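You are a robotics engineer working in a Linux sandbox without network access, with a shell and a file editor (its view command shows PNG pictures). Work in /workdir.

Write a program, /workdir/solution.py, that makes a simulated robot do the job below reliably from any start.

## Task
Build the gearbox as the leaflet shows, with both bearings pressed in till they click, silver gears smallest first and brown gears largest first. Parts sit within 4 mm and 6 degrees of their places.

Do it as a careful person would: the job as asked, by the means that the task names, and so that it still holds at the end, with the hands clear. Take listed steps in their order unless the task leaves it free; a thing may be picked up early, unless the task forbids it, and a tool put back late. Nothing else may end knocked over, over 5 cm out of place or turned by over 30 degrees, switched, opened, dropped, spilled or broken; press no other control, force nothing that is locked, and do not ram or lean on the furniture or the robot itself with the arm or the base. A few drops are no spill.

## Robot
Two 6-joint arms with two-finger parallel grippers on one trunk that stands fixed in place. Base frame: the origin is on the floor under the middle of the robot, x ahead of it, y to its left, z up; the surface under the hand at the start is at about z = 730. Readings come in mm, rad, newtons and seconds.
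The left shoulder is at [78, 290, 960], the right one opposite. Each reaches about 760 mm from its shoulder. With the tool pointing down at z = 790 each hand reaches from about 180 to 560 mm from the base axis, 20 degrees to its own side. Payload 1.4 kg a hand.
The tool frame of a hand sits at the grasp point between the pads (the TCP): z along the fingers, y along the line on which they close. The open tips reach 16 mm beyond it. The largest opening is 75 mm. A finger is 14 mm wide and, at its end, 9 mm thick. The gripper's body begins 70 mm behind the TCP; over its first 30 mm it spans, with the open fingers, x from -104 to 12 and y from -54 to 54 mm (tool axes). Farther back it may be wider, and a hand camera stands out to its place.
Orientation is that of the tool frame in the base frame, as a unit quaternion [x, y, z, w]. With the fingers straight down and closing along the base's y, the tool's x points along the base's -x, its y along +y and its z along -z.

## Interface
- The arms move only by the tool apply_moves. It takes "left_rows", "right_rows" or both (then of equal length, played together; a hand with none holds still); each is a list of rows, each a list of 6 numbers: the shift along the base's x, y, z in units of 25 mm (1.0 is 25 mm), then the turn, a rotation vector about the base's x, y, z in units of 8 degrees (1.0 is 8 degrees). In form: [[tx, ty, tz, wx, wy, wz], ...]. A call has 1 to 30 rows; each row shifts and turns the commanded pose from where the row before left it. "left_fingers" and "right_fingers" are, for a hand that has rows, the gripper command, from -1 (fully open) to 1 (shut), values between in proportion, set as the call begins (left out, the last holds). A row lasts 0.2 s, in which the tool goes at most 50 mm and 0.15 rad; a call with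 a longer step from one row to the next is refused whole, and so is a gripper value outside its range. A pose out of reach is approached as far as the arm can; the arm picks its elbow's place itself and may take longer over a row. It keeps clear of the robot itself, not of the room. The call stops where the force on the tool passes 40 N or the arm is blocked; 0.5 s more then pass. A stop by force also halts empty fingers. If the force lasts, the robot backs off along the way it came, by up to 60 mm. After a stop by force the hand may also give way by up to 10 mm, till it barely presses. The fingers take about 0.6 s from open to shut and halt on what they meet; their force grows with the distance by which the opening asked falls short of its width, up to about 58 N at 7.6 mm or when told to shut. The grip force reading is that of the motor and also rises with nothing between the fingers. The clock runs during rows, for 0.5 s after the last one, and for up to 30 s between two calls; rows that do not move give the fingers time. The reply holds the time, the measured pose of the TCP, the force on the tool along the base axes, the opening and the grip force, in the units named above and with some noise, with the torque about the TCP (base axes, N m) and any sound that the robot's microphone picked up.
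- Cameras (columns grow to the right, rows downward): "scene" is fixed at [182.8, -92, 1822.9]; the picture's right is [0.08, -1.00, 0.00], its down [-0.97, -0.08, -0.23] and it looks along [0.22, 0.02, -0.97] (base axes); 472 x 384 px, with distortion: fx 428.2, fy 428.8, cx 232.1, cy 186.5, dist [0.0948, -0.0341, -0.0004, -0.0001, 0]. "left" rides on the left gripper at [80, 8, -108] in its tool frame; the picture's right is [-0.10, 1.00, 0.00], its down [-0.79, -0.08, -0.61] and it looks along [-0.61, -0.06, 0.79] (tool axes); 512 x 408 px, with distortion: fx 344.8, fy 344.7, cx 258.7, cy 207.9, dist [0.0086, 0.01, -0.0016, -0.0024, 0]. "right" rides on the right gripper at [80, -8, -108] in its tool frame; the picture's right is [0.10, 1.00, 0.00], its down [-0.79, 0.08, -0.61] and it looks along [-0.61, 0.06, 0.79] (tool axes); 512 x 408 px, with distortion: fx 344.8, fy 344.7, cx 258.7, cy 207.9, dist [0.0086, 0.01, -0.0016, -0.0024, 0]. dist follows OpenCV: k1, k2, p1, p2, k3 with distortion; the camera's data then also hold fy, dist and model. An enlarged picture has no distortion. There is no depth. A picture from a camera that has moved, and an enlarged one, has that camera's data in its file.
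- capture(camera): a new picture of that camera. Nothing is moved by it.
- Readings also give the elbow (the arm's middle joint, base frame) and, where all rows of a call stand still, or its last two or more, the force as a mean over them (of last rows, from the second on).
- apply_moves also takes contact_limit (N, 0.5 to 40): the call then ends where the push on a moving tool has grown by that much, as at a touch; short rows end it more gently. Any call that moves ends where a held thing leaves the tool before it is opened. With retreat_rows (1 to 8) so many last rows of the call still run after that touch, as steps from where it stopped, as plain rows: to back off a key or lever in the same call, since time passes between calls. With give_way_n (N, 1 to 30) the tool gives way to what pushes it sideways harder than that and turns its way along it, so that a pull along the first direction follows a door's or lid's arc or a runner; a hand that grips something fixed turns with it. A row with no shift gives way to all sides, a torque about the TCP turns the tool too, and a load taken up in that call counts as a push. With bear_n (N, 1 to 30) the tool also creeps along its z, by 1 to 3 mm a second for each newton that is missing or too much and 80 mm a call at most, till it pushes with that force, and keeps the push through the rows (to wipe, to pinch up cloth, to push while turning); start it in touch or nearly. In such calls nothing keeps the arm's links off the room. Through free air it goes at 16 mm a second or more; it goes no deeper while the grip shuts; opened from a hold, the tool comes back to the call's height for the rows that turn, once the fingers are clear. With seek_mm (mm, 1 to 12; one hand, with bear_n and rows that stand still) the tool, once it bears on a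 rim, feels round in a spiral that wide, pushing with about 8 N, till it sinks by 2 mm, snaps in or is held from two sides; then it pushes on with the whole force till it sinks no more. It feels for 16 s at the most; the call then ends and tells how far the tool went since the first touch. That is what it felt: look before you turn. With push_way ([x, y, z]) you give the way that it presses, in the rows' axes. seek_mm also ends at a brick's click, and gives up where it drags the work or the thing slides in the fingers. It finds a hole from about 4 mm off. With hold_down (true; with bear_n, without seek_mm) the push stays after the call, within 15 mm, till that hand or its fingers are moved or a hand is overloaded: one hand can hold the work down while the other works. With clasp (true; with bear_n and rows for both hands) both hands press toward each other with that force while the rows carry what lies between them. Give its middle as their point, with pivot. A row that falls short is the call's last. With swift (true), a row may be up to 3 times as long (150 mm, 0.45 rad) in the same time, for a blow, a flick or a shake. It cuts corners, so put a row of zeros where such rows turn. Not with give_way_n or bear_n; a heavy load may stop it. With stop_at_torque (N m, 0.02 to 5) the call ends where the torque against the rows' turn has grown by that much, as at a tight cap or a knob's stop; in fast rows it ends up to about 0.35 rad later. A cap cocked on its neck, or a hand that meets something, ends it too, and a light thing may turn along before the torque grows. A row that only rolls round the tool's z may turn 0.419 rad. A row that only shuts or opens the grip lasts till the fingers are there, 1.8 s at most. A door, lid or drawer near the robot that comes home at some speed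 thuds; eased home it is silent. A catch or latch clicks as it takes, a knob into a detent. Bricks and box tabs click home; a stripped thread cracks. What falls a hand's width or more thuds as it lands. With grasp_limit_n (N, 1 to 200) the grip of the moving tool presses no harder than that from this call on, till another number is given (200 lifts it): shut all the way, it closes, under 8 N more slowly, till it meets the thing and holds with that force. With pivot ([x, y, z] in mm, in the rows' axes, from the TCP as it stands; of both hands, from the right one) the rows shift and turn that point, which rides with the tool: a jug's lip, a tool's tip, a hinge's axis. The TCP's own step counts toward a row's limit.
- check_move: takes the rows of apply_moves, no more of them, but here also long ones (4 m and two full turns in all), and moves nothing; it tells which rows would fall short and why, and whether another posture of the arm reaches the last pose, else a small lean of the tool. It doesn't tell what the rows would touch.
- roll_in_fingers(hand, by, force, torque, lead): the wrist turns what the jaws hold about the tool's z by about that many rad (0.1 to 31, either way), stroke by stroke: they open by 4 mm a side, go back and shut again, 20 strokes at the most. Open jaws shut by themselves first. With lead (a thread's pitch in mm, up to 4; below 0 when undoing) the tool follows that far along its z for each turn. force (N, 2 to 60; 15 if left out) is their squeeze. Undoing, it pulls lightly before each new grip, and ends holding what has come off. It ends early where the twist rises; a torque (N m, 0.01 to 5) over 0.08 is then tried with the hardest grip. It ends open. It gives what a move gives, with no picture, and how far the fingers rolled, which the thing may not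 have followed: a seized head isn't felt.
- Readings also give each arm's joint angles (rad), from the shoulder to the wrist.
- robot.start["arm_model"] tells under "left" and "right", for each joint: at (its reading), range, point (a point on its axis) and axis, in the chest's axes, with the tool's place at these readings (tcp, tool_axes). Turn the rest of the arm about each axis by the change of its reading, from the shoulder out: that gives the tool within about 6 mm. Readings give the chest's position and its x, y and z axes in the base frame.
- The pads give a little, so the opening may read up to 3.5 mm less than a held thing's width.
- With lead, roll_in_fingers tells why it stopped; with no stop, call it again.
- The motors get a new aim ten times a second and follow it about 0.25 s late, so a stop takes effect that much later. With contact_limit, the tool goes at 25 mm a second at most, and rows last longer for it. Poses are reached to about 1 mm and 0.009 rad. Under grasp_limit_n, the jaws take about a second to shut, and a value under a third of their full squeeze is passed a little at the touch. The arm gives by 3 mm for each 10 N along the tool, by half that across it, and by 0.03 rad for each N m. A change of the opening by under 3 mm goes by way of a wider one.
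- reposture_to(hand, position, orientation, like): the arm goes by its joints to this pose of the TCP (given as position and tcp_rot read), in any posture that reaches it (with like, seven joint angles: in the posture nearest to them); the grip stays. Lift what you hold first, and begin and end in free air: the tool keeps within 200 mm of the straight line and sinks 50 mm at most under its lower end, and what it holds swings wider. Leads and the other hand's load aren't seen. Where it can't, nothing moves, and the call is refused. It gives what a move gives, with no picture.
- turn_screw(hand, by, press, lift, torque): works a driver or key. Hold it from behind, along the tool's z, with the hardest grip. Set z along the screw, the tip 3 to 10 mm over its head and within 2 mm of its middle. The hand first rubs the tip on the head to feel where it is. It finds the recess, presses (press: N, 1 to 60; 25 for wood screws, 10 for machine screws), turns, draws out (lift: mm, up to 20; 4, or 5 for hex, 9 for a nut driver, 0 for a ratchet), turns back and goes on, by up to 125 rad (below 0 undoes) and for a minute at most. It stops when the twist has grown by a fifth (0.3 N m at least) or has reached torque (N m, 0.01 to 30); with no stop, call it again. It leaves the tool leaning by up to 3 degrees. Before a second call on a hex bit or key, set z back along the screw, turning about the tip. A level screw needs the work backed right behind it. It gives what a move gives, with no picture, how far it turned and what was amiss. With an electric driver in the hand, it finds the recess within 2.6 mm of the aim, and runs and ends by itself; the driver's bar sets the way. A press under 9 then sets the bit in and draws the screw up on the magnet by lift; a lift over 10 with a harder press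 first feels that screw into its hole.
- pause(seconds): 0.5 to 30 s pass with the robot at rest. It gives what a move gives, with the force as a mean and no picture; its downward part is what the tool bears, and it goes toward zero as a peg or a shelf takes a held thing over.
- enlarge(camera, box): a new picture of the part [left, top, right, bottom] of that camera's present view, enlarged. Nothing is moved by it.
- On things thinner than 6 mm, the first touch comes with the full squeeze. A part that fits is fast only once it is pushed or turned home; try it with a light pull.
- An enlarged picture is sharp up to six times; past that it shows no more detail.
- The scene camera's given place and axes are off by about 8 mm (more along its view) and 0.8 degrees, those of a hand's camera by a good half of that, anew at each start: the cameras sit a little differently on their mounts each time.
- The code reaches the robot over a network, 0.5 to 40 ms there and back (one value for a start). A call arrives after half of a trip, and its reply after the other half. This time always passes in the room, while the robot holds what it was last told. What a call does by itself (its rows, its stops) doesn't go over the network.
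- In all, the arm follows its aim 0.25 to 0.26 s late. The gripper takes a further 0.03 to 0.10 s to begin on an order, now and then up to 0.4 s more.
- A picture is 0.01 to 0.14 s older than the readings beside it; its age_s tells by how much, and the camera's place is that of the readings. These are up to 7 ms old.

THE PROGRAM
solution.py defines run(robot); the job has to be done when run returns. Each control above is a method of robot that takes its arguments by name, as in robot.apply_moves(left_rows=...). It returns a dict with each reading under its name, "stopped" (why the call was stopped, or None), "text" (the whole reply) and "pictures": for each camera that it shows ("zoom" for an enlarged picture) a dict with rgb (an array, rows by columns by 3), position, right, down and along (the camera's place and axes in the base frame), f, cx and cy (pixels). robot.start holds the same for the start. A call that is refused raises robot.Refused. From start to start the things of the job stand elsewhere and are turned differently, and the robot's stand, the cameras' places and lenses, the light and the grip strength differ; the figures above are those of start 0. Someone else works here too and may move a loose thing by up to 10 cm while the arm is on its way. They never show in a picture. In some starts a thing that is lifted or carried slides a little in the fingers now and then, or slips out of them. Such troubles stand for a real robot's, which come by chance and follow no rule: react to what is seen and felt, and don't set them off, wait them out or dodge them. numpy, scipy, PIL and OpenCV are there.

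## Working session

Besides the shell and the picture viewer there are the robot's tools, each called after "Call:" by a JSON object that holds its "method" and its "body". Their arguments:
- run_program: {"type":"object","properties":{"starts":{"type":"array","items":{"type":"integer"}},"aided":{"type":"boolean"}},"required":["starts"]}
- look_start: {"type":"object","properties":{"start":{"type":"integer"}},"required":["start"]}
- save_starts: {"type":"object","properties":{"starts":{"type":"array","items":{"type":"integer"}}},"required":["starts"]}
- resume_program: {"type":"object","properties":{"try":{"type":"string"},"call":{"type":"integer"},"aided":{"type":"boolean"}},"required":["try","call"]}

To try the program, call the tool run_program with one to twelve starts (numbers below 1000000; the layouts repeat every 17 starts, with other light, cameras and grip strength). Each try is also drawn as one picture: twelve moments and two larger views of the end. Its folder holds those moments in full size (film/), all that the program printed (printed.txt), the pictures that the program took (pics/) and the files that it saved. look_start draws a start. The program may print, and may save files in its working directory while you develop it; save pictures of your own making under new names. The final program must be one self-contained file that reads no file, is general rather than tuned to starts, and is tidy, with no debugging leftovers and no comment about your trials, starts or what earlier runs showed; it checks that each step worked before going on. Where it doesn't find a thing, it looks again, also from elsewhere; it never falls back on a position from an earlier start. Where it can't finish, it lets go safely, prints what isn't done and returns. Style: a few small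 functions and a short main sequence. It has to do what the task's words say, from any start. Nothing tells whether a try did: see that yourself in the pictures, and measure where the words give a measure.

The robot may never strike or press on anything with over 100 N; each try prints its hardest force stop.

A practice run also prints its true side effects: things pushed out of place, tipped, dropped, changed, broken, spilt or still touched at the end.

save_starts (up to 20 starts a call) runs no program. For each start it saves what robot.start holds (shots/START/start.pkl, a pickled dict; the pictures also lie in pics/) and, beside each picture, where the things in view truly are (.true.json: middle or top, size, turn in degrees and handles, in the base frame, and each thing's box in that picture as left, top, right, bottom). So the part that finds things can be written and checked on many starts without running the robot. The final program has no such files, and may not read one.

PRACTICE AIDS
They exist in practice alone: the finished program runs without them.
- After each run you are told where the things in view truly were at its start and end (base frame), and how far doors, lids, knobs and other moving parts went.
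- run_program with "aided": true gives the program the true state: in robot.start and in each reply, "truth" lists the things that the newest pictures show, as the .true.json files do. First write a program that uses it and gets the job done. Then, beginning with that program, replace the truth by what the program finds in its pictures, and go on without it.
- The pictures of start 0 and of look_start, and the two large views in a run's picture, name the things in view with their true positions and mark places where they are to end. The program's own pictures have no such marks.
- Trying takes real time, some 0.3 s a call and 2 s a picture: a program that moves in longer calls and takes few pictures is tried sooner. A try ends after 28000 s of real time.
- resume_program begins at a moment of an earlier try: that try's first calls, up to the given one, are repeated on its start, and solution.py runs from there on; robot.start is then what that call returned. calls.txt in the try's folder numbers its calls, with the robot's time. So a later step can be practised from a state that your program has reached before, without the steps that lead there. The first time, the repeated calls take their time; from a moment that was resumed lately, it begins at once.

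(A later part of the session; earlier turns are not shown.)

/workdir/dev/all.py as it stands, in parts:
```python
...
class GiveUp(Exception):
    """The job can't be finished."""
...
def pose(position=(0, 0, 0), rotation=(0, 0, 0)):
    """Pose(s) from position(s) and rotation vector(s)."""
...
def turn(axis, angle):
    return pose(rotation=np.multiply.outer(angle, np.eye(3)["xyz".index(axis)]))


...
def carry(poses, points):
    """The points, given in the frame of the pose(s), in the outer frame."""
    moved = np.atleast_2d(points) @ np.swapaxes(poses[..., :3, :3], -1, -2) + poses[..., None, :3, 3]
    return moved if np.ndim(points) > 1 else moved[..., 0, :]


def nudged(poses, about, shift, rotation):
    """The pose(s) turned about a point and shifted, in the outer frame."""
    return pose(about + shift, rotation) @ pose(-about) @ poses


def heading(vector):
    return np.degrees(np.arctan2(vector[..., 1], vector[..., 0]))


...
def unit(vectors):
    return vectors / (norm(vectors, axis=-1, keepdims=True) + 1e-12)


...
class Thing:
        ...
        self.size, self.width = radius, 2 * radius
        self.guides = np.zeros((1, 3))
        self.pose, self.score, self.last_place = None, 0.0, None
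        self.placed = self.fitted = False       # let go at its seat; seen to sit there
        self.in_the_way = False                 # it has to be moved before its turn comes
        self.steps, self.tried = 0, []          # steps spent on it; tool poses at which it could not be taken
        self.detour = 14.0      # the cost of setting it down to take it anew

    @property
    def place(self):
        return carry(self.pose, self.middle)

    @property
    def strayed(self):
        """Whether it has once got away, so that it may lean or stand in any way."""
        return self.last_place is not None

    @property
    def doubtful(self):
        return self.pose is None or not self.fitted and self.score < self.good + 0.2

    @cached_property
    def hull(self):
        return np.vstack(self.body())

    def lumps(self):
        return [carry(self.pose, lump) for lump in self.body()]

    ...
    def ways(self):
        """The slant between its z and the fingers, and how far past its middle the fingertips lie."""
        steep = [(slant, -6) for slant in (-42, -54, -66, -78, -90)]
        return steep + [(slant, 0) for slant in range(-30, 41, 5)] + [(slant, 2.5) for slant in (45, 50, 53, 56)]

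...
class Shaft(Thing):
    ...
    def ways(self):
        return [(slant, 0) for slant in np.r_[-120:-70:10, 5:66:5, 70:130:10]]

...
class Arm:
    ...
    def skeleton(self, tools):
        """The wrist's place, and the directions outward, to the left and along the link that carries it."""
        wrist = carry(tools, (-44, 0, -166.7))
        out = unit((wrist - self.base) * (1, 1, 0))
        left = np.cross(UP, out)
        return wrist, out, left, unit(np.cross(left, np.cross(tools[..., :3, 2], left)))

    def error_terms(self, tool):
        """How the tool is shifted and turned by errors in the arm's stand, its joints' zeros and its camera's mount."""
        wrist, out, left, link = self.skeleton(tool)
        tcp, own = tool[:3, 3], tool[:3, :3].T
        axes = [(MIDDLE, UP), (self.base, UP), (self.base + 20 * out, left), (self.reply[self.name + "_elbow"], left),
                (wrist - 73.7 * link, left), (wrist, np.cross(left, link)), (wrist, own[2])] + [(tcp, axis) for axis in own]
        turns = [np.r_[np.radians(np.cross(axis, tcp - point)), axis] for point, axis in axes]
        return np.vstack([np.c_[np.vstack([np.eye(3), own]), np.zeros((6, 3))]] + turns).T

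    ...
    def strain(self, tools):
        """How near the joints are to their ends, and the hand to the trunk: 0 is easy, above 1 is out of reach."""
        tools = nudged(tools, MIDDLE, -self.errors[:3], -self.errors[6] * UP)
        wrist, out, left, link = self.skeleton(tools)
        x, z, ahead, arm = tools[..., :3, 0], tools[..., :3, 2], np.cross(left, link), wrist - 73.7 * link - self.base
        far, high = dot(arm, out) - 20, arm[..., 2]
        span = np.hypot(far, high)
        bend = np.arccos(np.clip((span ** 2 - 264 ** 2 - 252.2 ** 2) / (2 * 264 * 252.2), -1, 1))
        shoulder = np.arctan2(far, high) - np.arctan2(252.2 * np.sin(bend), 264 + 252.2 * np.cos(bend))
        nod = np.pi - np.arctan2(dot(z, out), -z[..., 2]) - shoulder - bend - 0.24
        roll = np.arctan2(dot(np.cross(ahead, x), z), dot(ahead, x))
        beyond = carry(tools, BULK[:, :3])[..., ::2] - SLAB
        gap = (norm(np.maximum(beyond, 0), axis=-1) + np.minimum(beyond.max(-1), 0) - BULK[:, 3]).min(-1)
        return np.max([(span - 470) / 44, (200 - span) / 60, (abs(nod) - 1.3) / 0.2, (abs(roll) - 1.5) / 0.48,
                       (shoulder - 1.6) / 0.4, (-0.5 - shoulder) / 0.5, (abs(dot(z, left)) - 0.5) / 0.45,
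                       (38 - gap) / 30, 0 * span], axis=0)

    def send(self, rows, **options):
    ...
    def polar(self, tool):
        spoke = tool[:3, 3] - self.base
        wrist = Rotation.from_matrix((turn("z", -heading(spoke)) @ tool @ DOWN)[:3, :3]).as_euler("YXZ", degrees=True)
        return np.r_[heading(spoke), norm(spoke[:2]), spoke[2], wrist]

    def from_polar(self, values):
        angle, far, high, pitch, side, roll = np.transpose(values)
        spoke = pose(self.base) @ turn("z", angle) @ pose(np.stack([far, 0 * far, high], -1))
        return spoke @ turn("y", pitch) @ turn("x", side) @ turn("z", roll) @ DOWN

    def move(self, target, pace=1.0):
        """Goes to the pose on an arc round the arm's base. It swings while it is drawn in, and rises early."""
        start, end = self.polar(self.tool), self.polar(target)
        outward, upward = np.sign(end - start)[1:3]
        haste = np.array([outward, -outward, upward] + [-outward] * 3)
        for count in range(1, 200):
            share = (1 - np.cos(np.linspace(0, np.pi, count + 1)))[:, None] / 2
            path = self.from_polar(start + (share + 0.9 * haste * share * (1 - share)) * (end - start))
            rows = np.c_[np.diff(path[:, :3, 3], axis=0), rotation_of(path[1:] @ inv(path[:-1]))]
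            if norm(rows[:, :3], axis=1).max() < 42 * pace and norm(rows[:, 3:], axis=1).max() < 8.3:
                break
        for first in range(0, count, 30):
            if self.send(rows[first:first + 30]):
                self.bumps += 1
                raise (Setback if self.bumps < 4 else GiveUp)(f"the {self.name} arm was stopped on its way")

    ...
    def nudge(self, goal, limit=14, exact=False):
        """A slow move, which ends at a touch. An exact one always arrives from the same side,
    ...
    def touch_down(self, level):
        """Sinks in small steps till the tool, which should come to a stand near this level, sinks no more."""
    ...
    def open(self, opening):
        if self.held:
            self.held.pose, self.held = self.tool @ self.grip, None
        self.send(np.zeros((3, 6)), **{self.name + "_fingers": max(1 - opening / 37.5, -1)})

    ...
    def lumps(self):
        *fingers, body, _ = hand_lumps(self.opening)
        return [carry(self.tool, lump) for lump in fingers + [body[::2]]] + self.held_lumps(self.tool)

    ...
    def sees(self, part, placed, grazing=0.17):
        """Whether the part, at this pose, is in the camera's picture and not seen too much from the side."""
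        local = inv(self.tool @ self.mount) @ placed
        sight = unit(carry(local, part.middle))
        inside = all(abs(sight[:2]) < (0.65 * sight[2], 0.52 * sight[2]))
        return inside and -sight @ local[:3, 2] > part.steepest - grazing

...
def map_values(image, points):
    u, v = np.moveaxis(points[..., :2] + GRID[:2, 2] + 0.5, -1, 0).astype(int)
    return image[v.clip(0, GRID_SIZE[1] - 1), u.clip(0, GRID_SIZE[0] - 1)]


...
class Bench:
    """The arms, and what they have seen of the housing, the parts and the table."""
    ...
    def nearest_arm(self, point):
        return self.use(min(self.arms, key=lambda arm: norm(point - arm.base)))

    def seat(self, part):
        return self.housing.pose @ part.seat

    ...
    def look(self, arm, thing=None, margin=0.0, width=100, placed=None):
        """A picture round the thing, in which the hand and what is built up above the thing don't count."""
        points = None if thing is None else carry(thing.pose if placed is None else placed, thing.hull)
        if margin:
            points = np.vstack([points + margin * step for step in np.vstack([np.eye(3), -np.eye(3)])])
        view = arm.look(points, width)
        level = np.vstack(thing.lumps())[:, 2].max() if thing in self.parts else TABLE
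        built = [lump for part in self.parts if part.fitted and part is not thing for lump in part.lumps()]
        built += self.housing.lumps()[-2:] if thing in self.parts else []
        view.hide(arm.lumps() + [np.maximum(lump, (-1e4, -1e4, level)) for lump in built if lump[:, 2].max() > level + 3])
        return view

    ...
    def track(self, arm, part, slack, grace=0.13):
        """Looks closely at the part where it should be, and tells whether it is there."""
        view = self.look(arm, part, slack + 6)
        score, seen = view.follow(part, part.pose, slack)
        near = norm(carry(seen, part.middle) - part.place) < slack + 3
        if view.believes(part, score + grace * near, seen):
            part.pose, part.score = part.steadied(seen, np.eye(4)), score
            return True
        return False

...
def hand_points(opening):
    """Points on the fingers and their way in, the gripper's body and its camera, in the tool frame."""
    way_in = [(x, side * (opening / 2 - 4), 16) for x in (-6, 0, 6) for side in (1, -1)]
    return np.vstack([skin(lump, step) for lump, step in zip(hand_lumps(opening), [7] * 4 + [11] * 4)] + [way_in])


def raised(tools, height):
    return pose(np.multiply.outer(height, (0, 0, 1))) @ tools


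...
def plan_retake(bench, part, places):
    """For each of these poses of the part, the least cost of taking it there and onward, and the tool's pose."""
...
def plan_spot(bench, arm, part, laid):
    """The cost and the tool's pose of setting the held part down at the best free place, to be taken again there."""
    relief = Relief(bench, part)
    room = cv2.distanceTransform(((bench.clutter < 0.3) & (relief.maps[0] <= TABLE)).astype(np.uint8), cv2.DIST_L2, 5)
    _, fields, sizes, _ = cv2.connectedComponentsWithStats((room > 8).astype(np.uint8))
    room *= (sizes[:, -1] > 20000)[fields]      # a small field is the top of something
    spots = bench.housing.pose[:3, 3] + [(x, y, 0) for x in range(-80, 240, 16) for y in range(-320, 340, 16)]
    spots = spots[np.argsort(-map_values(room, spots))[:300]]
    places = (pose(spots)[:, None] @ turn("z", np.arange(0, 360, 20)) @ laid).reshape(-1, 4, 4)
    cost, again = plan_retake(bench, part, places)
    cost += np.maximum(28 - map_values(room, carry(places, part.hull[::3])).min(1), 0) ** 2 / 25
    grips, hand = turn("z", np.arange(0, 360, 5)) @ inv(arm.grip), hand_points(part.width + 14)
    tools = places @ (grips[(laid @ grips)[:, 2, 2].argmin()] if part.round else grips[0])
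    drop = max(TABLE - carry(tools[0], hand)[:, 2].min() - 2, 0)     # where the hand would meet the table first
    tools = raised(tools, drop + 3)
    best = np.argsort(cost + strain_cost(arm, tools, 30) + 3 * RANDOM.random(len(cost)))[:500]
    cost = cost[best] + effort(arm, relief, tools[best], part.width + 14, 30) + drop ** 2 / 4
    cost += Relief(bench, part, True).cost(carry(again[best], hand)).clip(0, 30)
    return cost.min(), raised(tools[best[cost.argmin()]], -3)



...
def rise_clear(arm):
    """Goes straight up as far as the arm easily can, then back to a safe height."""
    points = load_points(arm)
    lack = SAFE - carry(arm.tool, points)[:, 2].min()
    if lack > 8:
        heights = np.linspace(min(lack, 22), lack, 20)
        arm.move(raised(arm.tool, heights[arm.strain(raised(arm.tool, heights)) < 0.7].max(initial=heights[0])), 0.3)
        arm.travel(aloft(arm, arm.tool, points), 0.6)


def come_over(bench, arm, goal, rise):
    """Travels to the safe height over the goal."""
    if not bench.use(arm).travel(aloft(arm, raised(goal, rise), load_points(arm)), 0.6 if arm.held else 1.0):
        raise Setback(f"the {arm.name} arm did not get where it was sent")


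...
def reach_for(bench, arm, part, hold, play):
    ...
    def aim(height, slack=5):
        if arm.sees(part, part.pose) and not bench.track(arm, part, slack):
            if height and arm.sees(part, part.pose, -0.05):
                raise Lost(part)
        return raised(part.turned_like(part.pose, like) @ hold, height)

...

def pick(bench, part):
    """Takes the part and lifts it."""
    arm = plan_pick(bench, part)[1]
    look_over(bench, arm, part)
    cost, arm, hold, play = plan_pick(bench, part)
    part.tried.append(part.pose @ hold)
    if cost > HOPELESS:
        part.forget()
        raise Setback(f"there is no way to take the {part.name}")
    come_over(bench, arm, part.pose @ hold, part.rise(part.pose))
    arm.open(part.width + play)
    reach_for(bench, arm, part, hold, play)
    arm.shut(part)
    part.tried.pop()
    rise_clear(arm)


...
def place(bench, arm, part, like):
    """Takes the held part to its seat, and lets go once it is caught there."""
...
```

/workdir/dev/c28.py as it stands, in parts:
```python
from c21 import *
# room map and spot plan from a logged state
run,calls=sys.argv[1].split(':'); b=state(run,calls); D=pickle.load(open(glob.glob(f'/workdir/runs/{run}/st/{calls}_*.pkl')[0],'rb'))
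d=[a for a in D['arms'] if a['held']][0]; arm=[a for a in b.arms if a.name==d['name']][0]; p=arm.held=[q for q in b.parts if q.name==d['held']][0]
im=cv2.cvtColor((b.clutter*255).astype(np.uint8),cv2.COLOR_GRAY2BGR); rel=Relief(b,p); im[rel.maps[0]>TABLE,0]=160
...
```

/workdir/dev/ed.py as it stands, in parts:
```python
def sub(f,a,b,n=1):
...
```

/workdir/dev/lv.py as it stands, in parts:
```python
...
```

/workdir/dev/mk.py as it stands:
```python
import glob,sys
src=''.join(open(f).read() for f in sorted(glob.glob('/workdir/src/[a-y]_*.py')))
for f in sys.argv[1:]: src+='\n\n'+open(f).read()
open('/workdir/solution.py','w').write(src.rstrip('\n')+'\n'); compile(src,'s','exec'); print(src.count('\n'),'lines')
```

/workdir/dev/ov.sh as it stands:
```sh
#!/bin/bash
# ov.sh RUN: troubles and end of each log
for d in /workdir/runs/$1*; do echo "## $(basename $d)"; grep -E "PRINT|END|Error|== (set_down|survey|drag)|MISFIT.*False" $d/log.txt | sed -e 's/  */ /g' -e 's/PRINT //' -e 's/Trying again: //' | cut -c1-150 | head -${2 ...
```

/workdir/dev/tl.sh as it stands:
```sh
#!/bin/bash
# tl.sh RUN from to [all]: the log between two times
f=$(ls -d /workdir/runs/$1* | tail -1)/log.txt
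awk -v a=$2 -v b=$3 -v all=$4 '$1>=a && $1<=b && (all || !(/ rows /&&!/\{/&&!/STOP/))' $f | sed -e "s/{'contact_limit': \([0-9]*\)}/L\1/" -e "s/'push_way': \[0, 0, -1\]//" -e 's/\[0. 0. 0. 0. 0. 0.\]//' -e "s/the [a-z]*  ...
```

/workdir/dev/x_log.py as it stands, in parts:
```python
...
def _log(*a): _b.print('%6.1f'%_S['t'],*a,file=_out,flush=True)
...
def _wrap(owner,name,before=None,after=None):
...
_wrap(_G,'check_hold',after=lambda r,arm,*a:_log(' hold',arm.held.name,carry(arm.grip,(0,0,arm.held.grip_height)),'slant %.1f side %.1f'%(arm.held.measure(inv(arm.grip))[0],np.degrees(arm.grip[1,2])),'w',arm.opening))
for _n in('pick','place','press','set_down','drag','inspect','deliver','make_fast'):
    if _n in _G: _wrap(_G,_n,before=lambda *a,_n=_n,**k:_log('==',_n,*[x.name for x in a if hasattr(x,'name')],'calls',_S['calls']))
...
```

```bash
cd /workdir/dev; grep -E "PRINT|== (set_down|survey)|plan |hold " ../runs/033_start28/log.txt | awk '$1>380 && $1<1660' | sed -e 's/  */ /g' -e 's/PRINT Trying again: //' | awk '!/plan/ || (n++%2)' | cut -c1-140
```

```text
 387.1 hold silver shaft [ 1.3 -0.2 11.5] slant 25.1 side -0.2 w 15.4
 409.2 plan brown shaft cost 42.2 left slant 110 off 0 pitch 14 head 81 skew 0 play 14 at [393.4 206.5 741.5]
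 441.1 hold brown shaft [ 0.2 -0.5 10.7] slant 112.4 side -0.5 w 19.7
 441.1 == set_down left calls 272
 477.4 plan brown shaft cost 58.7 left slant 120 off 0 pitch 25 head 58 skew 0 play 14 at [564.9 193. 736.3]
 504.8 hold brown shaft [-1.4 -0.3 12. ] slant 120.6 side -0.3 w 19.3
 504.8 == set_down left calls 304
 541.0 plan brown shaft cost 82.7 left slant 110 off 0 pitch 16 head -19 skew 0 play 14 at [501.5 190.6 736.6]
 565.4 hold brown shaft [ 1.2 -0.4 9.2] slant 111.6 side -0.8 w 19.7
 565.4 == set_down left calls 338
 604.7 plan brown shaft cost 72.8 left slant 65 off 0 pitch 29 head -96 skew 0 play 14 at [534.8 178.4 738.2]
 632.4 the fingers did not get down round the brown shaft.
 647.2 plan brown shaft cost 81.3 left slant 65 off 0 pitch 29 head -99 skew 0 play 14 at [535.6 177.7 739.3]
 683.3 the fingers did not get down round the brown shaft.
 699.0 plan brown shaft cost 90.4 left slant -90 off 0 pitch 16 head 79 skew 0 play 14 at [533.3 176.3 737.8]
 730.5 hold brown shaft [ 0.5 -0.2 12.8] slant -90.1 side -0.8 w 19.3
 730.5 == set_down left calls 427
 768.0 plan brown shaft cost 90.2 left slant -100 off 0 pitch 10 head 0 skew 0 play 14 at [483. 192.8 736.1]
 792.5 hold brown shaft [ 0.3 -0.1 11.1] slant -99.5 side 0.0 w 19.7
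 792.5 == set_down left calls 461
 834.5 plan brown shaft cost 88.3 left slant 65 off 0 pitch 24 head -103 skew 0 play 14 at [519.6 166.4 736.2]
 865.4 the fingers did not get down round the brown shaft.
 880.4 plan brown shaft cost 91.9 left slant -90 off 0 pitch 17 head 80 skew 0 play 14 at [521.1 170.4 738.8]
 910.5 hold brown shaft [-0.8 -0.2 10.8] slant -90.2 side 0.3 w 19.5
 910.5 == set_down left calls 520
 946.6 plan brown shaft cost 89.5 left slant -90 off 0 pitch 9 head -1 skew 0 play 14 at [487. 188.7 736.6]
 971.6 hold brown shaft [ 0.1 -0.1 12.2] slant -89.3 side -0.0 w 19.1
 971.6 == set_down left calls 555
1013.3 plan brown shaft cost 78.1 left slant 65 off 0 pitch 29 head -123 skew 0 play 14 at [572.6 186. 736.7]
1048.1 the fingers did not get down round the brown shaft.
1064.4 plan brown shaft cost 87.4 left slant 65 off 0 pitch 30 head -122 skew 0 play 14 at [575. 184.1 737.3]
1094.5 the fingers did not get down round the brown shaft.
1110.7 plan brown shaft cost 90.9 left slant -80 off 0 pitch 16 head 60 skew 0 play 14 at [572.9 185. 736.8]
1141.3 the brown shaft is not where it should be.
1141.3 == survey
1229.4 plan brown shaft cost 92.3 left slant 65 off 0 pitch 31 head -118 skew 0 play 14 at [565.2 111.1 736.9]
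1262.3 the fingers did not get down round the brown shaft.
1277.0 plan brown shaft cost 93.7 left slant -80 off 0 pitch 16 head 59 skew 0 play 14 at [568.1 109.4 736.2]
1306.9 hold brown shaft [-0. -0.2 13.3] slant -79.9 side -0.5 w 19.3
1306.9 == set_down left calls 730
1346.1 plan brown shaft cost 89.2 left slant 65 off 0 pitch 30 head -96 skew 0 play 14 at [551.1 208.5 733.2]
1373.8 the fingers did not get down round the brown shaft.
1388.1 plan brown shaft cost 91.8 left slant -80 off 0 pitch 16 head 80 skew 0 play 14 at [550.8 208.4 736. ]
1428.3 hold brown shaft [-1.3 -0.1 12.2] slant -78.9 side -0.4 w 19.1
1428.3 == set_down left calls 796
1465.9 plan brown shaft cost 73.5 left slant 65 off 0 pitch 29 head -119 skew 0 play 14 at [405.5 205.1 737. ]
1496.0 hold brown shaft [-2.4 -0.4 15.2] slant 66.8 side 0.0 w 19.2
1496.0 == set_down left calls 828
1534.4 plan brown shaft cost 7.5 left slant 30 off 0 pitch 30 head -8 skew 0 play 14 at [519.9 200.1 765. ]
1557.4 hold brown shaft [ 1.2 -0.2 11.6] slant 30.8 side 0.2 w 19.2
1571.8 hold brown shaft [ 1.1 -0.2 11.8] slant 30.7 side 0.1 w 19.2
1591.3 plan large brown gear cost 26.6 left slant 50 off 4 pitch 50 head -31 skew 0 play 14 at [672.8 -25.7 735.7]
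1626.3 hold large brown gear [ 5. -0. 12.4] slant 50.7 side -0.0 w 52.1
1626.3 == set_down left calls 907
```

```bash
cd /workdir/dev; ./tl.sh 033_start28 604 633 all| cut -c1-170;  grep -E "PRINT|== (set_down|survey)|plan |hold " ../runs/033_start28/log.txt | awk '$1>1660' | sed -e 's/  */ /g' -e 's/PRINT Trying again: //' | awk '!/plan/ || (n++%2)' | cut -c1-130 | head -60
```

```text
 604.7 l rows 21 [-23. 10.6 0.8 13.4 8.2 84.5] -> [517.8 179. 866.2] F [-3.4 1.4 -0.2] w 34.4 s0.64 
 604.7 see#123 brown shaft 0.73 c1.0 [534.8 178.4 738.2] d [2.7 4.2 1.3] tilt 92.1
 604.7 plan brown shaft cost 72.8 left slant 65 off 0 pitch 29 head -96 skew 0 play 14 at [534.8 178.4 738.2]
 614.4 l rows 20 [-4.3 -44. -3.2 33.5 4.1 -78.4] -> [510.9 137.8 857.3] F [4. -3.4 0.5] w 34.4 s0.00 
 618.0 l rows 3 fingers 0.08 -> [511.2 137.5 857.3] F [3. -2. 0.2] w 34.4 s0.00 
 622.8 l rows 21 [19.3 28.2 -71.4 2.5 -4. -0.1] L14 -> [529.2 167.1 788.1] F [-3. 3.1 1.8] w 34.4 s0.00 
 622.8 see#125 brown shaft 0.71 c0.9 [532.4 173.1 739.4] d [-2.4 -5.3 1.3] tilt 92.7
 625.6 l rows 7 [-1.1 -8.3 -17.2 1.1 -0.4 1.2] L14 -> [528.9 159.7 770.6] F [0.7 -0.6 0.8] w 34.4 s0.00 
 625.6 see#126 brown shaft 0.72 c0.8 [531.7 173.3 741.5] d [-0.7 0.2 2. ] tilt 93.7
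 625.6 steer off 0.70
 627.4 l rows 5 [-0.1 -0.8 -21.4 -0. -0. 0. ] L14 -> [529. 162. 771.] F [-1.4 0.2 3.5] w 34.4 s0.08 STOP force
 627.4 see#127 brown shaft 0.68 c0.8 [533.5 176.5 742.2] d [1.8 3.1 0.8] tilt 95.1
 629.1 l rows 4 [-0.3 0. -16.5 0. -0. 0. ] L14 -> [528.8 162. 770.9] F [0.3 -2.6 5.2] w 34.4 s0.08 STOP force
 629.1 see#128 brown shaft 0.70 c0.8 [532.5 175.9 740.8] d [-1.1 -0.6 -1.4] tilt 95.6
 630.8 l rows 4 [-0.3 0.2 -16.6 0. 0. 0. ] L14 -> [529.6 160.5 772.3] F [1.2 -4.5 3.6] w 34.4 s0.11 STOP force
 630.8 see#129 brown shaft 0.66 c0.8 [533.2 176.1 741.2] d [0.7 0.2 0.4] tilt 95.8
 632.4 l rows 4 [-0.3 0.6 -17.7 -0. 0. 0. ] L14 -> [529.6 160.4 772.5] F [2. -4.7 3.3] w 34.4 s0.11 STOP force
 632.4 see#130 brown shaft 0.68 c0.8 [533.3 175.9 741.5] d [0.1 -0.2 0.3] tilt 95.7
 632.4 PRINT Trying again: the fingers did not get down round the brown shaft.
1684.8 hold large brown gear [ 1. -0.1 15.4] slant 35.1 side -0.0 w 52.6
1697.3 hold large brown gear [ 1.1 -0.1 15.4] slant 35.1 side -0.0 w 52.6
1729.3 the large brown gear is not where it should be.
1735.2 plan small silver gear cost 16.4 right slant 10 off 2 pitch 10 head -9 skew 0 play 14 at [ 380.4 -130.3 737.7]
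1776.6 hold small silver gear [ 4.5 0.1 13.4] slant 25.0 side -0.0 w 29.1
1784.7 hold small silver gear [ 4.4 0.2 13.6] slant 25.0 side -0.0 w 29.1
1800.5 plan medium brown gear cost 21.7 left slant 35 off 2 pitch 36 head 84 skew 0 play 14 at [491.2 258.7 728.6]
1848.0 hold medium brown gear [ 2.5 -0.1 15.3] slant 35.0 side -0.0 w 45.4
1862.0 hold medium brown gear [ 2.6 -0.1 15.2] slant 35.0 side -0.0 w 45.4
1893.8 plan medium silver gear cost 11.6 right slant 0 off 0 pitch 0 head 1 skew 0 play 14 at [ 449.1 -290.9 736.8]
1919.0 the medium silver gear is not where it should be.
1925.3 == survey
1939.2 plan medium silver gear cost 11.5 right slant 0 off 0 pitch 0 head -53 skew 0 play 14 at [ 390.9 -346.6 736.2]
1976.2 hold medium silver gear [ 0.4 0.2 21.2] slant 0.1 side 0.0 w 35.6
1985.7 hold medium silver gear [ 0.1 0.2 21.6] slant 0.1 side 0.0 w 35.6
1996.1 plan small brown gear cost 43.8 right slant 53 off 4 pitch 53 head -8 skew 0 play 14 at [ 753.1 -391.5 738.2]
2045.7 the small brown gear is not where it should be.
2053.1 == survey
2057.1 plan small brown gear cost 573.2 right slant 56 off 4 pitch 56 head -1 skew 0 play 14 at [ 788.3 -401.2 738.3]
2062.8 there is no way to take the small brown gear.
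2062.8 == survey
2078.3 plan small brown gear cost 581.7 right slant 56 off 4 pitch 56 head -11 skew 0 play 14 at [ 788.2 -401.2 739.9]
2087.5 there is no way to take the small brown gear.
2087.5 == survey
2120.4 plan small brown gear cost 590.7 right slant 56 off 4 pitch 56 head 21 skew -8 play 12 at [ 788.1 -401.9 737.1]
2129.1 there is no way to take the small brown gear.
2129.1 == survey
2167.3 plan small brown gear cost 592.9 right slant 56 off 4 pitch 56 head -32 skew 8 play 12 at [ 788.1 -399.5 737.7]
2173.6 there is no way to take the small brown gear.
2173.6 == survey
2214.9 plan small brown gear cost 600.8 right slant 56 off 4 pitch 56 head 21 skew -8 play 12 at [ 787.3 -402.9 738.8]
2219.8 there is no way to take the small brown gear.
2219.8 == survey
2268.4 plan small brown gear cost 602.7 right slant 56 off 4 pitch 56 head -43 skew 8 play 12 at [ 787. -404.3 739.5]
2273.1 there is no way to take the small brown gear.
2273.1 == survey
2322.9 plan small brown gear cost 610.7 right slant 56 off 4 pitch 56 head 31 skew -8 play 12 at [ 787.5 -403.6 739.6]
2328.5 there is no way to take the small brown gear.
2328.5 == survey
2383.6 plan small brown gear cost 610.8 right slant 56 off 4 pitch 56 head -43 skew 8 play 12 at [ 786.8 -402.6 740.1]
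2391.0 there is no way to take the small brown gear.
2391.0 == survey
2451.8 plan small brown gear cost 619.7 right slant 56 off 4 pitch 56 head 31 skew -8 play 12 at [ 786.9 -403.4 740. ]
2460.8 there is no way to take the small brown gear.
2460.8 == survey
2531.0 plan small brown gear cost 625.1 right slant 56 off 4 pitch 56 head -43 skew 8 play 12 at [ 788.5 -403.5 739.7]
2537.2 there is no way to take the small brown gear.
2537.2 == survey
2610.9 plan small brown gear cost 624.9 right slant 56 off 4 pitch 56 head 31 skew -8 play 12 at [ 787.4 -403. 738.2]
2621.2 there is no way to take the small brown gear.
2621.2 == survey
2705.6 plan small brown gear cost 628.8 right slant -42 off 9 pitch 43 head 132 skew -8 play 12 at [ 788. -405.1 739.6]
2715.6 there is no way to take the small brown gear.
2715.6 == survey
2804.7 plan small brown gear cost 630.0 right slant -42 off 9 pitch 43 head -144 skew 8 play 12 at [ 787.5 -403.6 739.5]
2814.6 there is no way to take the small brown gear.
2814.6 == survey
2926.6 plan small brown gear cost 634.4 right slant 56 off 4 pitch 56 head -43 skew 8 play 12 at [ 788.1 -402.4 740.3]
2940.0 there is no way to take the small brown gear.
2940.0 == survey
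```

```bash
cd /workdir/dev; n=$(awk '$1>604 && $1<633 && /see#/ {sub("see#","",$2); print $2}' ../runs/033_start28/log.txt | tail -2 | tr '\n' ' '); python3 lv.py 033_start28 $n; cp t.png t1.png; python3 lv.py 033_start36 46 46r; python3 -c "
import cv2,numpy as np
a,b=cv2.imread('t1.png'),cv2.imread('t.png'); w=min(a.shape[1],b.shape[1]); cv2.imwrite('t.png',np.vstack([a[:,:w],b[:,:w]]))"
```

```text
(no output)
```

View /workdir/dev/t.png

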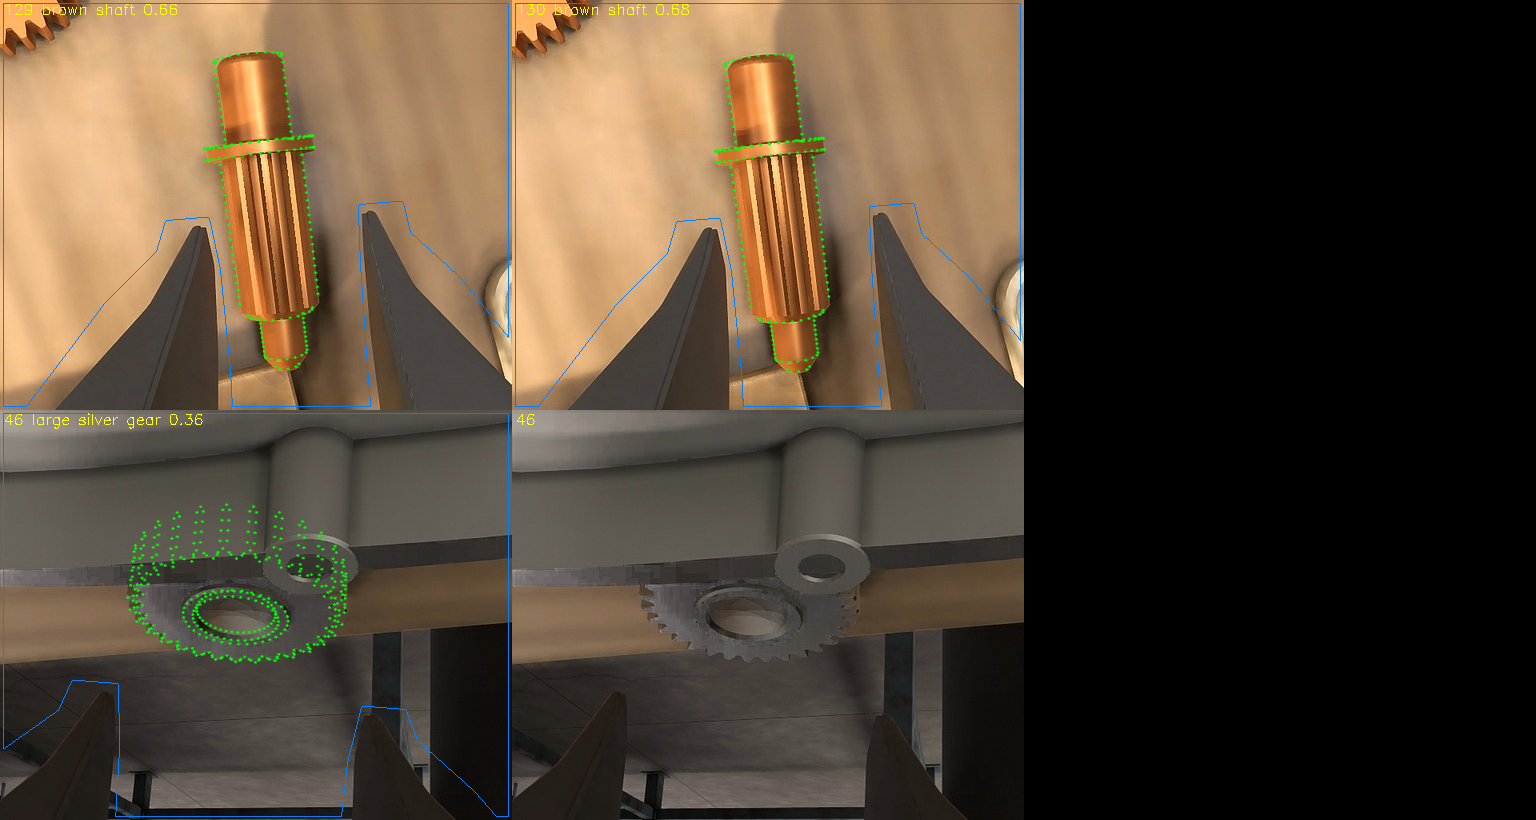

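```bash
cd /workdir/dev; ./tl.sh 033_start28 1996 2058 all| cut -c1-170; n=$(awk '$1>2025 && $1<2046 && /see#/ {sub("see#","",$2); print $2}' ../runs/033_start28/log.txt | tail -3 | tr '\n' ' '); python3 lv.py 033_start28 $n; ./tl.sh 033_start28 1700 1735 | cut -c1-150
```

```text
1996.1 r rows 1 [-0.6 -0.3 -0.6 0.1 0. 0.1] -> [485.9 -112.6 860.3] F [4. 2. 0.3] w 45.4 s0.27 
1996.1 == make_fast medium silver gear calls 1135
1996.1 == inspect medium silver gear calls 1135
1996.1 see#362 housing 0.79 c1.0 [484.3 -131.9 750.9] d [0.8 -0.5 0.9] tilt 0.1
1996.1 see#363 medium silver gear 0.75 c1.0 [483.3 -109.3 785.9] d [-0.7 1. -14.1] tilt 0.3
1996.1 MISFIT medium silver gear True [-0.2 0.5 -0.6] 0.0
1996.1 == pick small brown gear calls 1137
1996.1 plan small brown gear cost 43.8 right slant 53 off 4 pitch 53 head -8 skew 0 play 14 at [753.1 -391.5 738.2]
2006.0 r rows 28 [150.2 -270.2 -0.8 27. -36.5 -122.5] -> [636.2 -388. 870.7] F [-4.6 0. 0.9] w 45.4 s0.00 
2007.7 r rows 1 [-1.2 6.8 -12.2 -1.4 3.5 -2.3] -> [639.6 -379. 858.6] F [-4.9 0.5 -0.9] w 45.4 s0.15 
2007.7 see#364 small brown gear 0.66 c1.0 [760.8 -392.9 737.4] d [7.6 -1.4 -0.9] tilt 0.6
2007.7 plan small brown gear cost 57.1 right slant 56 off 4 pitch 56 head -8 skew 0 play 12 at [760.8 -392.9 737.4]
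2013.1 r rows 5 [50. -1.3 1.1 -4. -20.2 -1.4] -> [678.8 -379.7 850.8] F [4. -1.1 -0.7] w 45.4 s0.00 
2016.2 r rows 3 fingers -0.35 -> [682.1 -381.3 855.5] F [5.5 -0.6 -1. ] w 50.7 s0.00 
2022.0 r rows 26 [69.7 -10.3 -76.2 0.1 -1.7 0.3] L14 -> [752.8 -394.6 788.7] F [0.6 1.1 1.2] w 50.7 s0.78 
2022.0 see#366 small brown gear 0.62 c0.7 [763.9 -395.6 735.5] d [3.1 -2.8 -1.9] tilt 0.3
2026.9 r rows 9 [4. 0.9 -27.2 0. 0.9 0.9] L14 -> [754. -392.8 751.2] F [-2.1 -0.2 0.4] w 50.7 s0.96 
2030.8 r rows 7 [-2.1 -0.7 4.7 0.1 0. 0.1] L14 -> [755.7 -393.4 766.4] F [-3. 0.8 -0.1] w 50.7 s0.89 
2030.8 steer off 1.05
2034.3 r rows 5 [-0.7 -0.1 -20. 0. 0. -0. ] L14 -> [756.6 -393.8 750.9] F [1.2 -0.6 9.2] w 50.7 s0.94 
2037.3 r rows 2 [-1.4 -0.5 -4.8 -0. 0. -0. ] L14 -> [756.5 -394.3 748.2] F [-6.2 1.9 13.2] w 50.7 s0.94 
2040.0 r rows 1 [-1.4 -0.1 -2.7 0. -0. 0. ] L14 -> [760.1 -394.5 758.5] F [-6.2 0.9 23.5] w 50.7 s0.89 
2045.7 r rows 3 fingers -0.40 -> [754.9 -393.2 749. ] F [-0.3 0.9 17.1] w 52.9 s0.87 
2045.7 PRINT Trying again: the small brown gear is not where it should be.
2048.3 r rows 3 [0. 0. 22. -0. 0. -0.] -> [756. -393.1 756.4] F [6.2 -0.5 -1.9] w 52.9 s0.87 
2053.1 r rows 21 [-71.4 10.2 107.5 -0. 0. 0. ] -> [681.2 -383.7 862.1] F [4.4 -1.2 -1.3] w 52.9 s0.00 
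2053.1 == survey
2057.1 r rows 5 [-35. -1.3 -1.8 2.6 21.2 0.3] -> [651. -385.1 864.2] F [-1.8 0. 0.9] w 52.9 s0.45 
2057.1 find#367 small brown gear 0 0.65 [788. -401. 738.] t0 | 0.65 [787. -401. 739.] t0 | 0.65 [788. -401. 738.] t0
2057.1 see#368 small brown gear 0.67 c1.0 [788.3 -401.2 738.3] d [0.2 0.2 0.2] tilt 0.4
2057.1 map small brown gear [788 -401 738] 0.67; large silver gear [626 89 733] 0.78; bridge [457 -393 732] 0.92
2057.1 == pick small brown gear calls 1169
2057.1 plan small brown gear cost 573.2 right slant 56 off 4 pitch 56 head -1 skew 0 play 14 at [788.3 -401.2 738.3]
1702.1 l rows 7 [0.8 -1.3 0.7 -0.5 -0.2 0.4] L14 -> [482.5 -146.9 844.9] F [-0.2 -0.1 -0.3] w 52.6 s0.23 
1702.1 see#285 housing 0.69 c1.0 [483.9 -131.3 748.4] d [0.5 0.1 -1.6] tilt 0.1
1702.1 err [1.6 -1.1 59.3] tilt 0.5
1704.3 l rows 7 [-1.5 1.2 0.6 -0.4 0.3 0.3] L14 -> [479.8 -144.3 842.2] F [1.1 -1.4 -1.3] w 52.6 s0.14 
1704.3 see#286 housing 0.73 c1.0 [484.1 -131.9 751.4] d [0.6 -0.5 1.4] tilt 0.2
1704.3 err [-0.8 1.5 55.8] tilt 0.5
1706.5 l rows 7 [0.8 -1.3 4.2 -0.5 0. 0.1] L14 -> [480.9 -144. 845.1] F [1.7 -2.1 -0.8] w 52.6 s0.16 
1706.5 see#287 housing 0.72 c1.0 [483.1 -130.7 750.3] d [-0.4 0.7 0.3] tilt 0.2
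1706.5 err [0.9 0.9 59.1] tilt 0.3
1706.5 steer off 1.28
1708.9 l rows 8 [0. 0. -32.1 -0. 0. -0. ] L13 -> [480.2 -145.8 814.6] F [-0.9 0.7 -0.8] w 52.6 s0.03 
1708.9 see#288 housing 0.66 c1.0 [483.2 -131. 749.5] d [-0.3 0.4 -0.5] tilt 0.5
1708.9 err [-0.5 1. 30.6] tilt 0.6
1711.5 l rows 3 fingers -0.63 -> [490.1 -153.4 821.8] F [-3.6 4.4 0.1] w 61.2 s0.09 
1713.9 == make_fast large brown gear calls 962
1713.9 == inspect large brown gear calls 962
1713.9 see#289 housing 0.63 c1.0 [486.1 -130.3 751.7] d [2.6 1.1 1.7] tilt 0.2
1713.9 see#290 large brown gear 0.10 c0.1 [497. -148.8 812.4] d [14. 3.2 8.4] tilt 5.4
1713.9 see#291 large brown gear 0.27 c0.0 [484.1 -150.2 847. ] d [1.1 1.8 42.9] tilt 11.5
1717.4 see#292 housing 0.72 c1.0 [485.3 -132.1 751.5] d [1.8 -0.7 1.5] tilt 0.1
1717.4 see#293 large brown gear 0.14 c0.3 [484. -145.5 807.5] d [1.1 6.4 3.4] tilt 7.0
1717.4 see#294 large brown gear 0.48 c1.0 [483.8 -152.9 773.1] d [0.8 -0.9 -31. ] tilt 0.1
1722.8 see#295 housing 0.56 c1.0 [484.7 -129.8 752. ] d [1.2 1.6 2. ] tilt 0.2
1722.8 see#296 large brown gear 0.20 c0.2 [483.3 -145.7 800.7] d [0.4 6.2 -3.4] tilt 21.8
1722.8 see#297 large brown gear 0.19 c0.2 [489.3 -136.5 802.8] d [6.4 15.4 -1.3] tilt 4.8
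1729.3 see#298 housing 0.67 c1.0 [486.1 -128.8 747.2] d [2.6 2.6 -2.8] tilt 0.3
1729.3 see#299 large brown gear 0.11 c0.1 [475.2 -160.7 803.7] d [-7.7 -8.8 -0.4] tilt 6.2
1729.3 see#300 large brown gear 0.48 c0.8 [483.9 -153.4 772.9] d [0.9 -1.4 -31.2] tilt 0.3
1729.3 PRINT Trying again: the large brown gear is not where it should be.Traceback (most recent call last):
  File "/workdir/dev/lv.py", line 12, in <module>
    tile(ims,'/workdir/dev/t.png',int(opt.get('c',3)),float(opt.get('s',1)))
    ~~~~^^^^^^^^^^^^^^^^^^^^^^^^^^^^^^^^^^^^^^^^^^^^^^^^^^^^^^^^^^^^^^^^^^^^
  File "/workdir/dev/tile.py", line 9, in tile
    H=max(i.shape[0] for i in ims); W=max(i.shape[1] for i in ims)
ValueError: max() iterable argument is empty
```

View /workdir/dev/t.png

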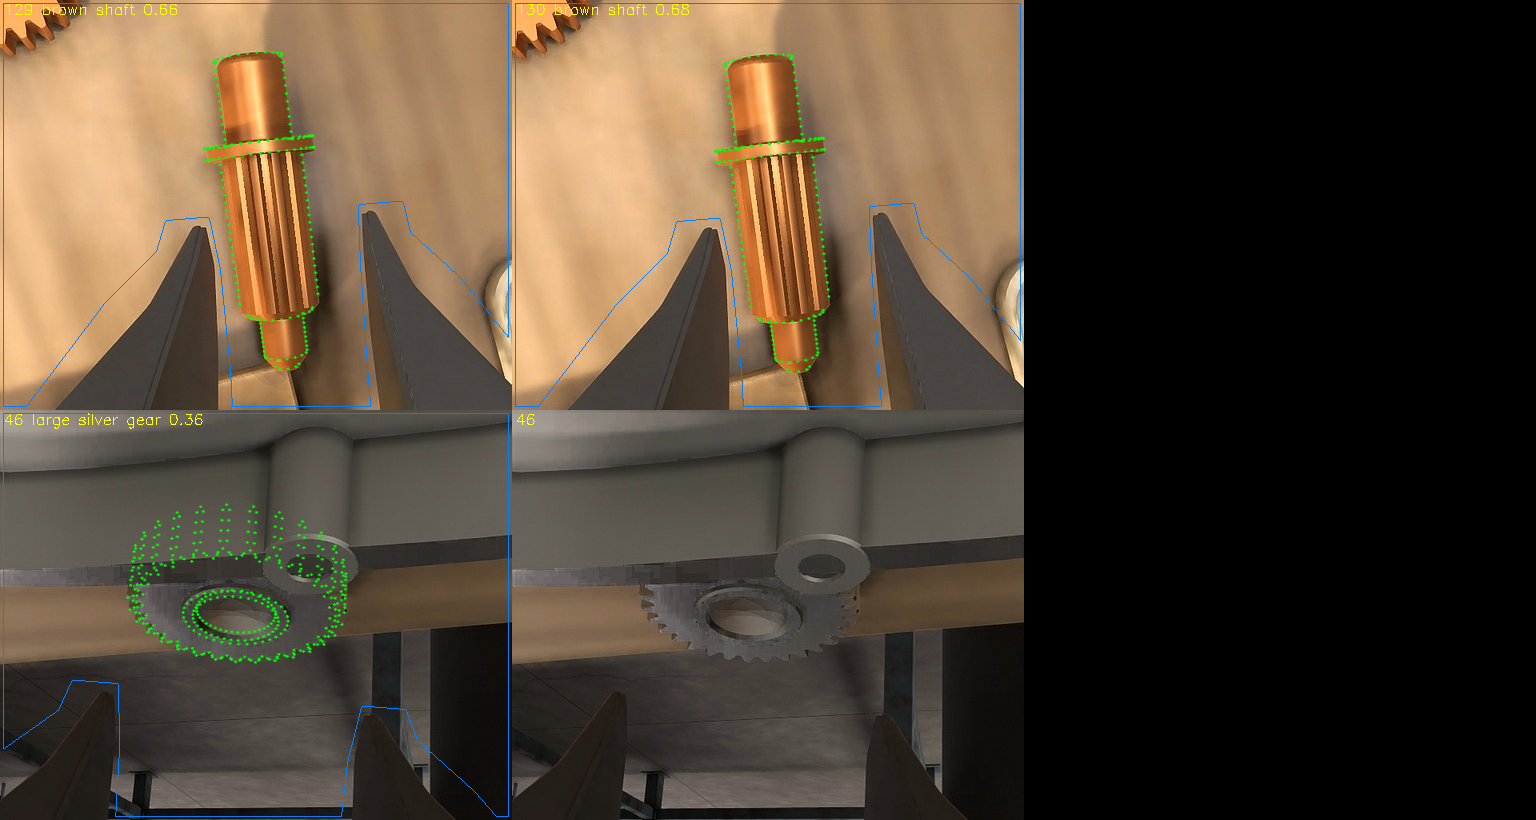

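```bash
cd /workdir/dev; cat > e4.py <<'EOF'
import sys; sys.path.insert(0,'/workdir/dev')
from ed import *
# rows in the frame of the readings
sub('d','''    @property
    def tool(self):
        read = self.read_camera @ inv(self.mount)
        return nudged(read, read[:3, 3], *np.split(self.error_terms(read) @ self.errors + self.rest_error, 2))
''','''    @property
    def tool(self):
        return self.corrected(self.read_camera @ inv(self.mount))

    def corrected(self, tool, way=1):
        """Where the tool truly is at this reading or, the other way, what is read where it truly is."""
        return nudged(tool, tool[:3, 3], *np.split(way * (self.error_terms(tool) @ self.errors + self.rest_error), 2))
''')
sub('d','''    def error_terms(self''','''    def bends(self, tools):
        """The span from the shoulder to that link, and the angles of the shoulder and the elbow in rad."""
        wrist, out, _, link = self.skeleton(tools)
        arm = wrist - 73.7 * link - self.base
        far, high = dot(arm, out) - 20, arm[..., 2]
        span = np.hypot(far, high)
        bend = np.arccos(np.clip((span ** 2 - 264 ** 2 - 252.2 ** 2) / (2 * 264 * 252.2), -1, 1))
        return span, np.arctan2(far, high) - np.arctan2(252.2 * np.sin(bend), 264 + 252.2 * np.cos(bend)), bend

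    def error_terms(self''')
sub('d','''        tcp, own = tool[:3, 3], tool[:3, :3].T
        axes = [(MIDDLE, UP), (self.base, UP), (self.base + 20 * out, left), (self.reply[self.name + "_elbow"], left),
''','''        tcp, own, shoulder, lean = tool[:3, 3], tool[:3, :3].T, self.base + 20 * out, self.bends(tool)[1]
        elbow = shoulder + 264 * (np.sin(lean) * out + np.cos(lean) * UP)
        axes = [(MIDDLE, UP), (self.base, UP), (shoulder, left), (elbow, left),
''')
sub('d','''        wrist, out, left, link = self.skeleton(tools)
        x, z, ahead, arm = tools[..., :3, 0], tools[..., :3, 2], np.cross(left, link), wrist - 73.7 * link - self.base
        far, high = dot(arm, out) - 20, arm[..., 2]
        span = np.hypot(far, high)
        bend = np.arccos(np.clip((span ** 2 - 264 ** 2 - 252.2 ** 2) / (2 * 264 * 252.2), -1, 1))
        shoulder = np.arctan2(far, high) - np.arctan2(252.2 * np.sin(bend), 264 + 252.2 * np.cos(bend))
''','''        (_, out, left, link), (span, shoulder, bend) = self.skeleton(tools), self.bends(tools)
        x, z, ahead = tools[..., :3, 0], tools[..., :3, 2], np.cross(left, link)
''')
sub('d','start, end = self.polar(self.tool), self.polar(target)','start, end = (self.polar(self.corrected(tool, -1)) for tool in (self.tool, target))')
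# the housing hides parts too
sub('e','self.housing.lumps()[-2:] if thing','self.housing.lumps() if thing')
sub('e','''        near = norm(carry(seen, part.middle) - part.place) < slack + 3
''','''        expected = [part.place] + [carry(self.seat(part), part.middle)] * part.placed
        near = norm(carry(seen, part.middle) - expected, axis=1).min() < slack + 3
''')
sub('g','if height and arm.sees(part, part.pose, -0.05):','if height and arm.sees(part, part.pose, -0.05) and len(part.tried) < 3:')
sub('b','''[(slant, 0) for slant in np.r_[-120:-70:10, 5:66:5, 70:130:10]]''','''[(slant, 0) for slant in np.r_[-120:-70:10, 5:61:5, 70:130:10]] + [(65, -2)]''')
sub('b','(45, 50, 53, 56)','(44.5, 48, 51)')
sub('f','''    cost, again = plan_retake(bench, part, places)
    cost += np.maximum(28 - map_values(room, carry(places, part.hull[::3])).min(1), 0) ** 2 / 25
    grips, hand = turn("z", np.arange(0, 360, 5)) @ inv(arm.grip), hand_points(part.width + 14)
''','''    grips, hand = turn("z", np.arange(0, 360, 5)) @ inv(arm.grip), hand_points(part.width + 14)
    cost, again = plan_retake(bench, part, places)
    for points in (carry(places, part.hull[::3]), carry(again, hand[::9])):
        cost += np.maximum(28 - (map_values(room, points) + (points[..., 2] - TABLE - 25).clip(0)).min(1), 0) ** 2 / 25
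''')
sub('g','''    if lack > 8:
        heights = np.linspace(min(lack, 22), lack, 20)
        arm.move(raised(arm.tool, heights[arm.strain(raised(arm.tool, heights)) < 0.7].max(initial=heights[0])), 0.3)
''','''    if lack > 8:
        heights = np.linspace(np.clip(lack - 70, 0, 22), lack, 20)
        arm.move(raised(arm.tool, heights[arm.strain(raised(arm.tool, heights)) < 0.7].max(initial=heights[0])), 0.3)
''')
sub('g','''def pick(bench, part):''','''def draw_in(bench, part):
    """Drags a part that lies too far out a little closer, with the shut fingertips on its near side."""
    arm = bench.nearest_arm(part.place)
    out = unit((part.place - arm.base) * (1, 1, 0))
    grip = turn("z", heading(out)) @ turn("y", -54) @ DOWN @ pose((-7, 0, -16))

    def aim(height):
        bench.track(arm, part, 6)
        touches = carry(part.pose, part.patches)
        return pose(touches[(touches @ out).argmin()] + height * UP) @ grip

    come_over(bench, arm, aim(0), 20)
    arm.open(0)
    arm.nudge(aim(36), exact=True)
    arm.nudge(aim(14), exact=True)
    arm.touch_down(arm.tool[2, 3] - 14)
    arm.send([np.r_[-3 * out, 0, 0, 0]] * 15, bear_n=3, push_way=[0, 0, -1])
    part.pose = pose(-35 * out) @ part.pose
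    rise_clear(arm)


def pick(bench, part):''')
sub('g','''    part.tried.append(part.pose @ hold)
    if cost > HOPELESS:''','''    far = min(norm((part.place - arm.base)[:2]) for arm in bench.arms) > 640
    if far and (cost > HOPELESS or arm.strain(part.pose @ hold) > 0.7) and part.place[2] < TABLE + 20:
        return draw_in(bench, part)
    part.tried.append(part.pose @ hold)
    if cost > HOPELESS:''')
sub('/workdir/dev/x_log.py',"'set_down','drag',","'set_down','draw_in',")
sub('/workdir/dev/ov.sh',"survey|drag","survey|draw_in")
EOF
python3 e4.py; cat >> x_log.py <<'EOF'
def _hump(arm,target,pace=1.0):
    a,b=arm.tool,target; start,end=arm.polar(a),arm.polar(b); o,u=np.sign(end-start)[1:3]; h=np.array([o,-o,u]+[-o]*3); s=np.linspace(0,1,21)[:,None]
    st=arm.strain(arm.from_polar(start+(s+.9*h*s*(1-s))*(end-start)))
    if st.max()>max(st[0],st[-1],.55)+.05: _log('HUMP %.2f %.2f %.2f'%(st[0],st.max(),st[-1]),start,end)
_wrap(Arm,'move',before=_hump)
EOF
cat > x_far.py <<'EOF'
def _only(bench):
    p=[p for p in bench.parts if p.name==FAR][0]
    if p.steps>7 or getattr(bench,'done',0): raise GiveUp('dev stop')
    if bench.busy.held: bench.done=1
    return p
FAR='small brown gear'; Bench.next_part=_only; shut_in=lambda b,p:False
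EOF
python3 c28.py 033_start28:338; python3 c21.py 033_start28:$(ls ../runs/033_start28/st | cut -d_ -f1 | sort -n | awk '$1>240' | head -1); python3 mk.py x_log.py x_far.py
```

```text
033_start28 silver shaft
  at [ 484. -110.  782.] tilt 0 cost 2 right slant 15 pitch 15 head -60 strain 0.03 onward 0 (1.9s)
1690 linesTraceback (most recent call last):
  File "/workdir/dev/c28.py", line 3, in <module>
    run,calls=sys.argv[1].split(':'); b=state(run,calls); D=pickle.load(open(glob.glob(f'/workdir/runs/{run}/st/{calls}_*.pkl')[0],'rb'))
                                        ~~~~~^^^^^^^^^^^
  File "/workdir/dev/c21.py", line 6, in state
    f=glob.glob(f'/workdir/runs/{run}/st/{calls}_*.pkl')[0]; D=pickle.load(open(f,'rb')); b=Bench(R(0))
      ~~~~~~~~~~~~~~~~~~~~~~~~~~~~~~~~~~~~~~~~~~~~~~~~~~^^^
IndexError: list index out of range
```

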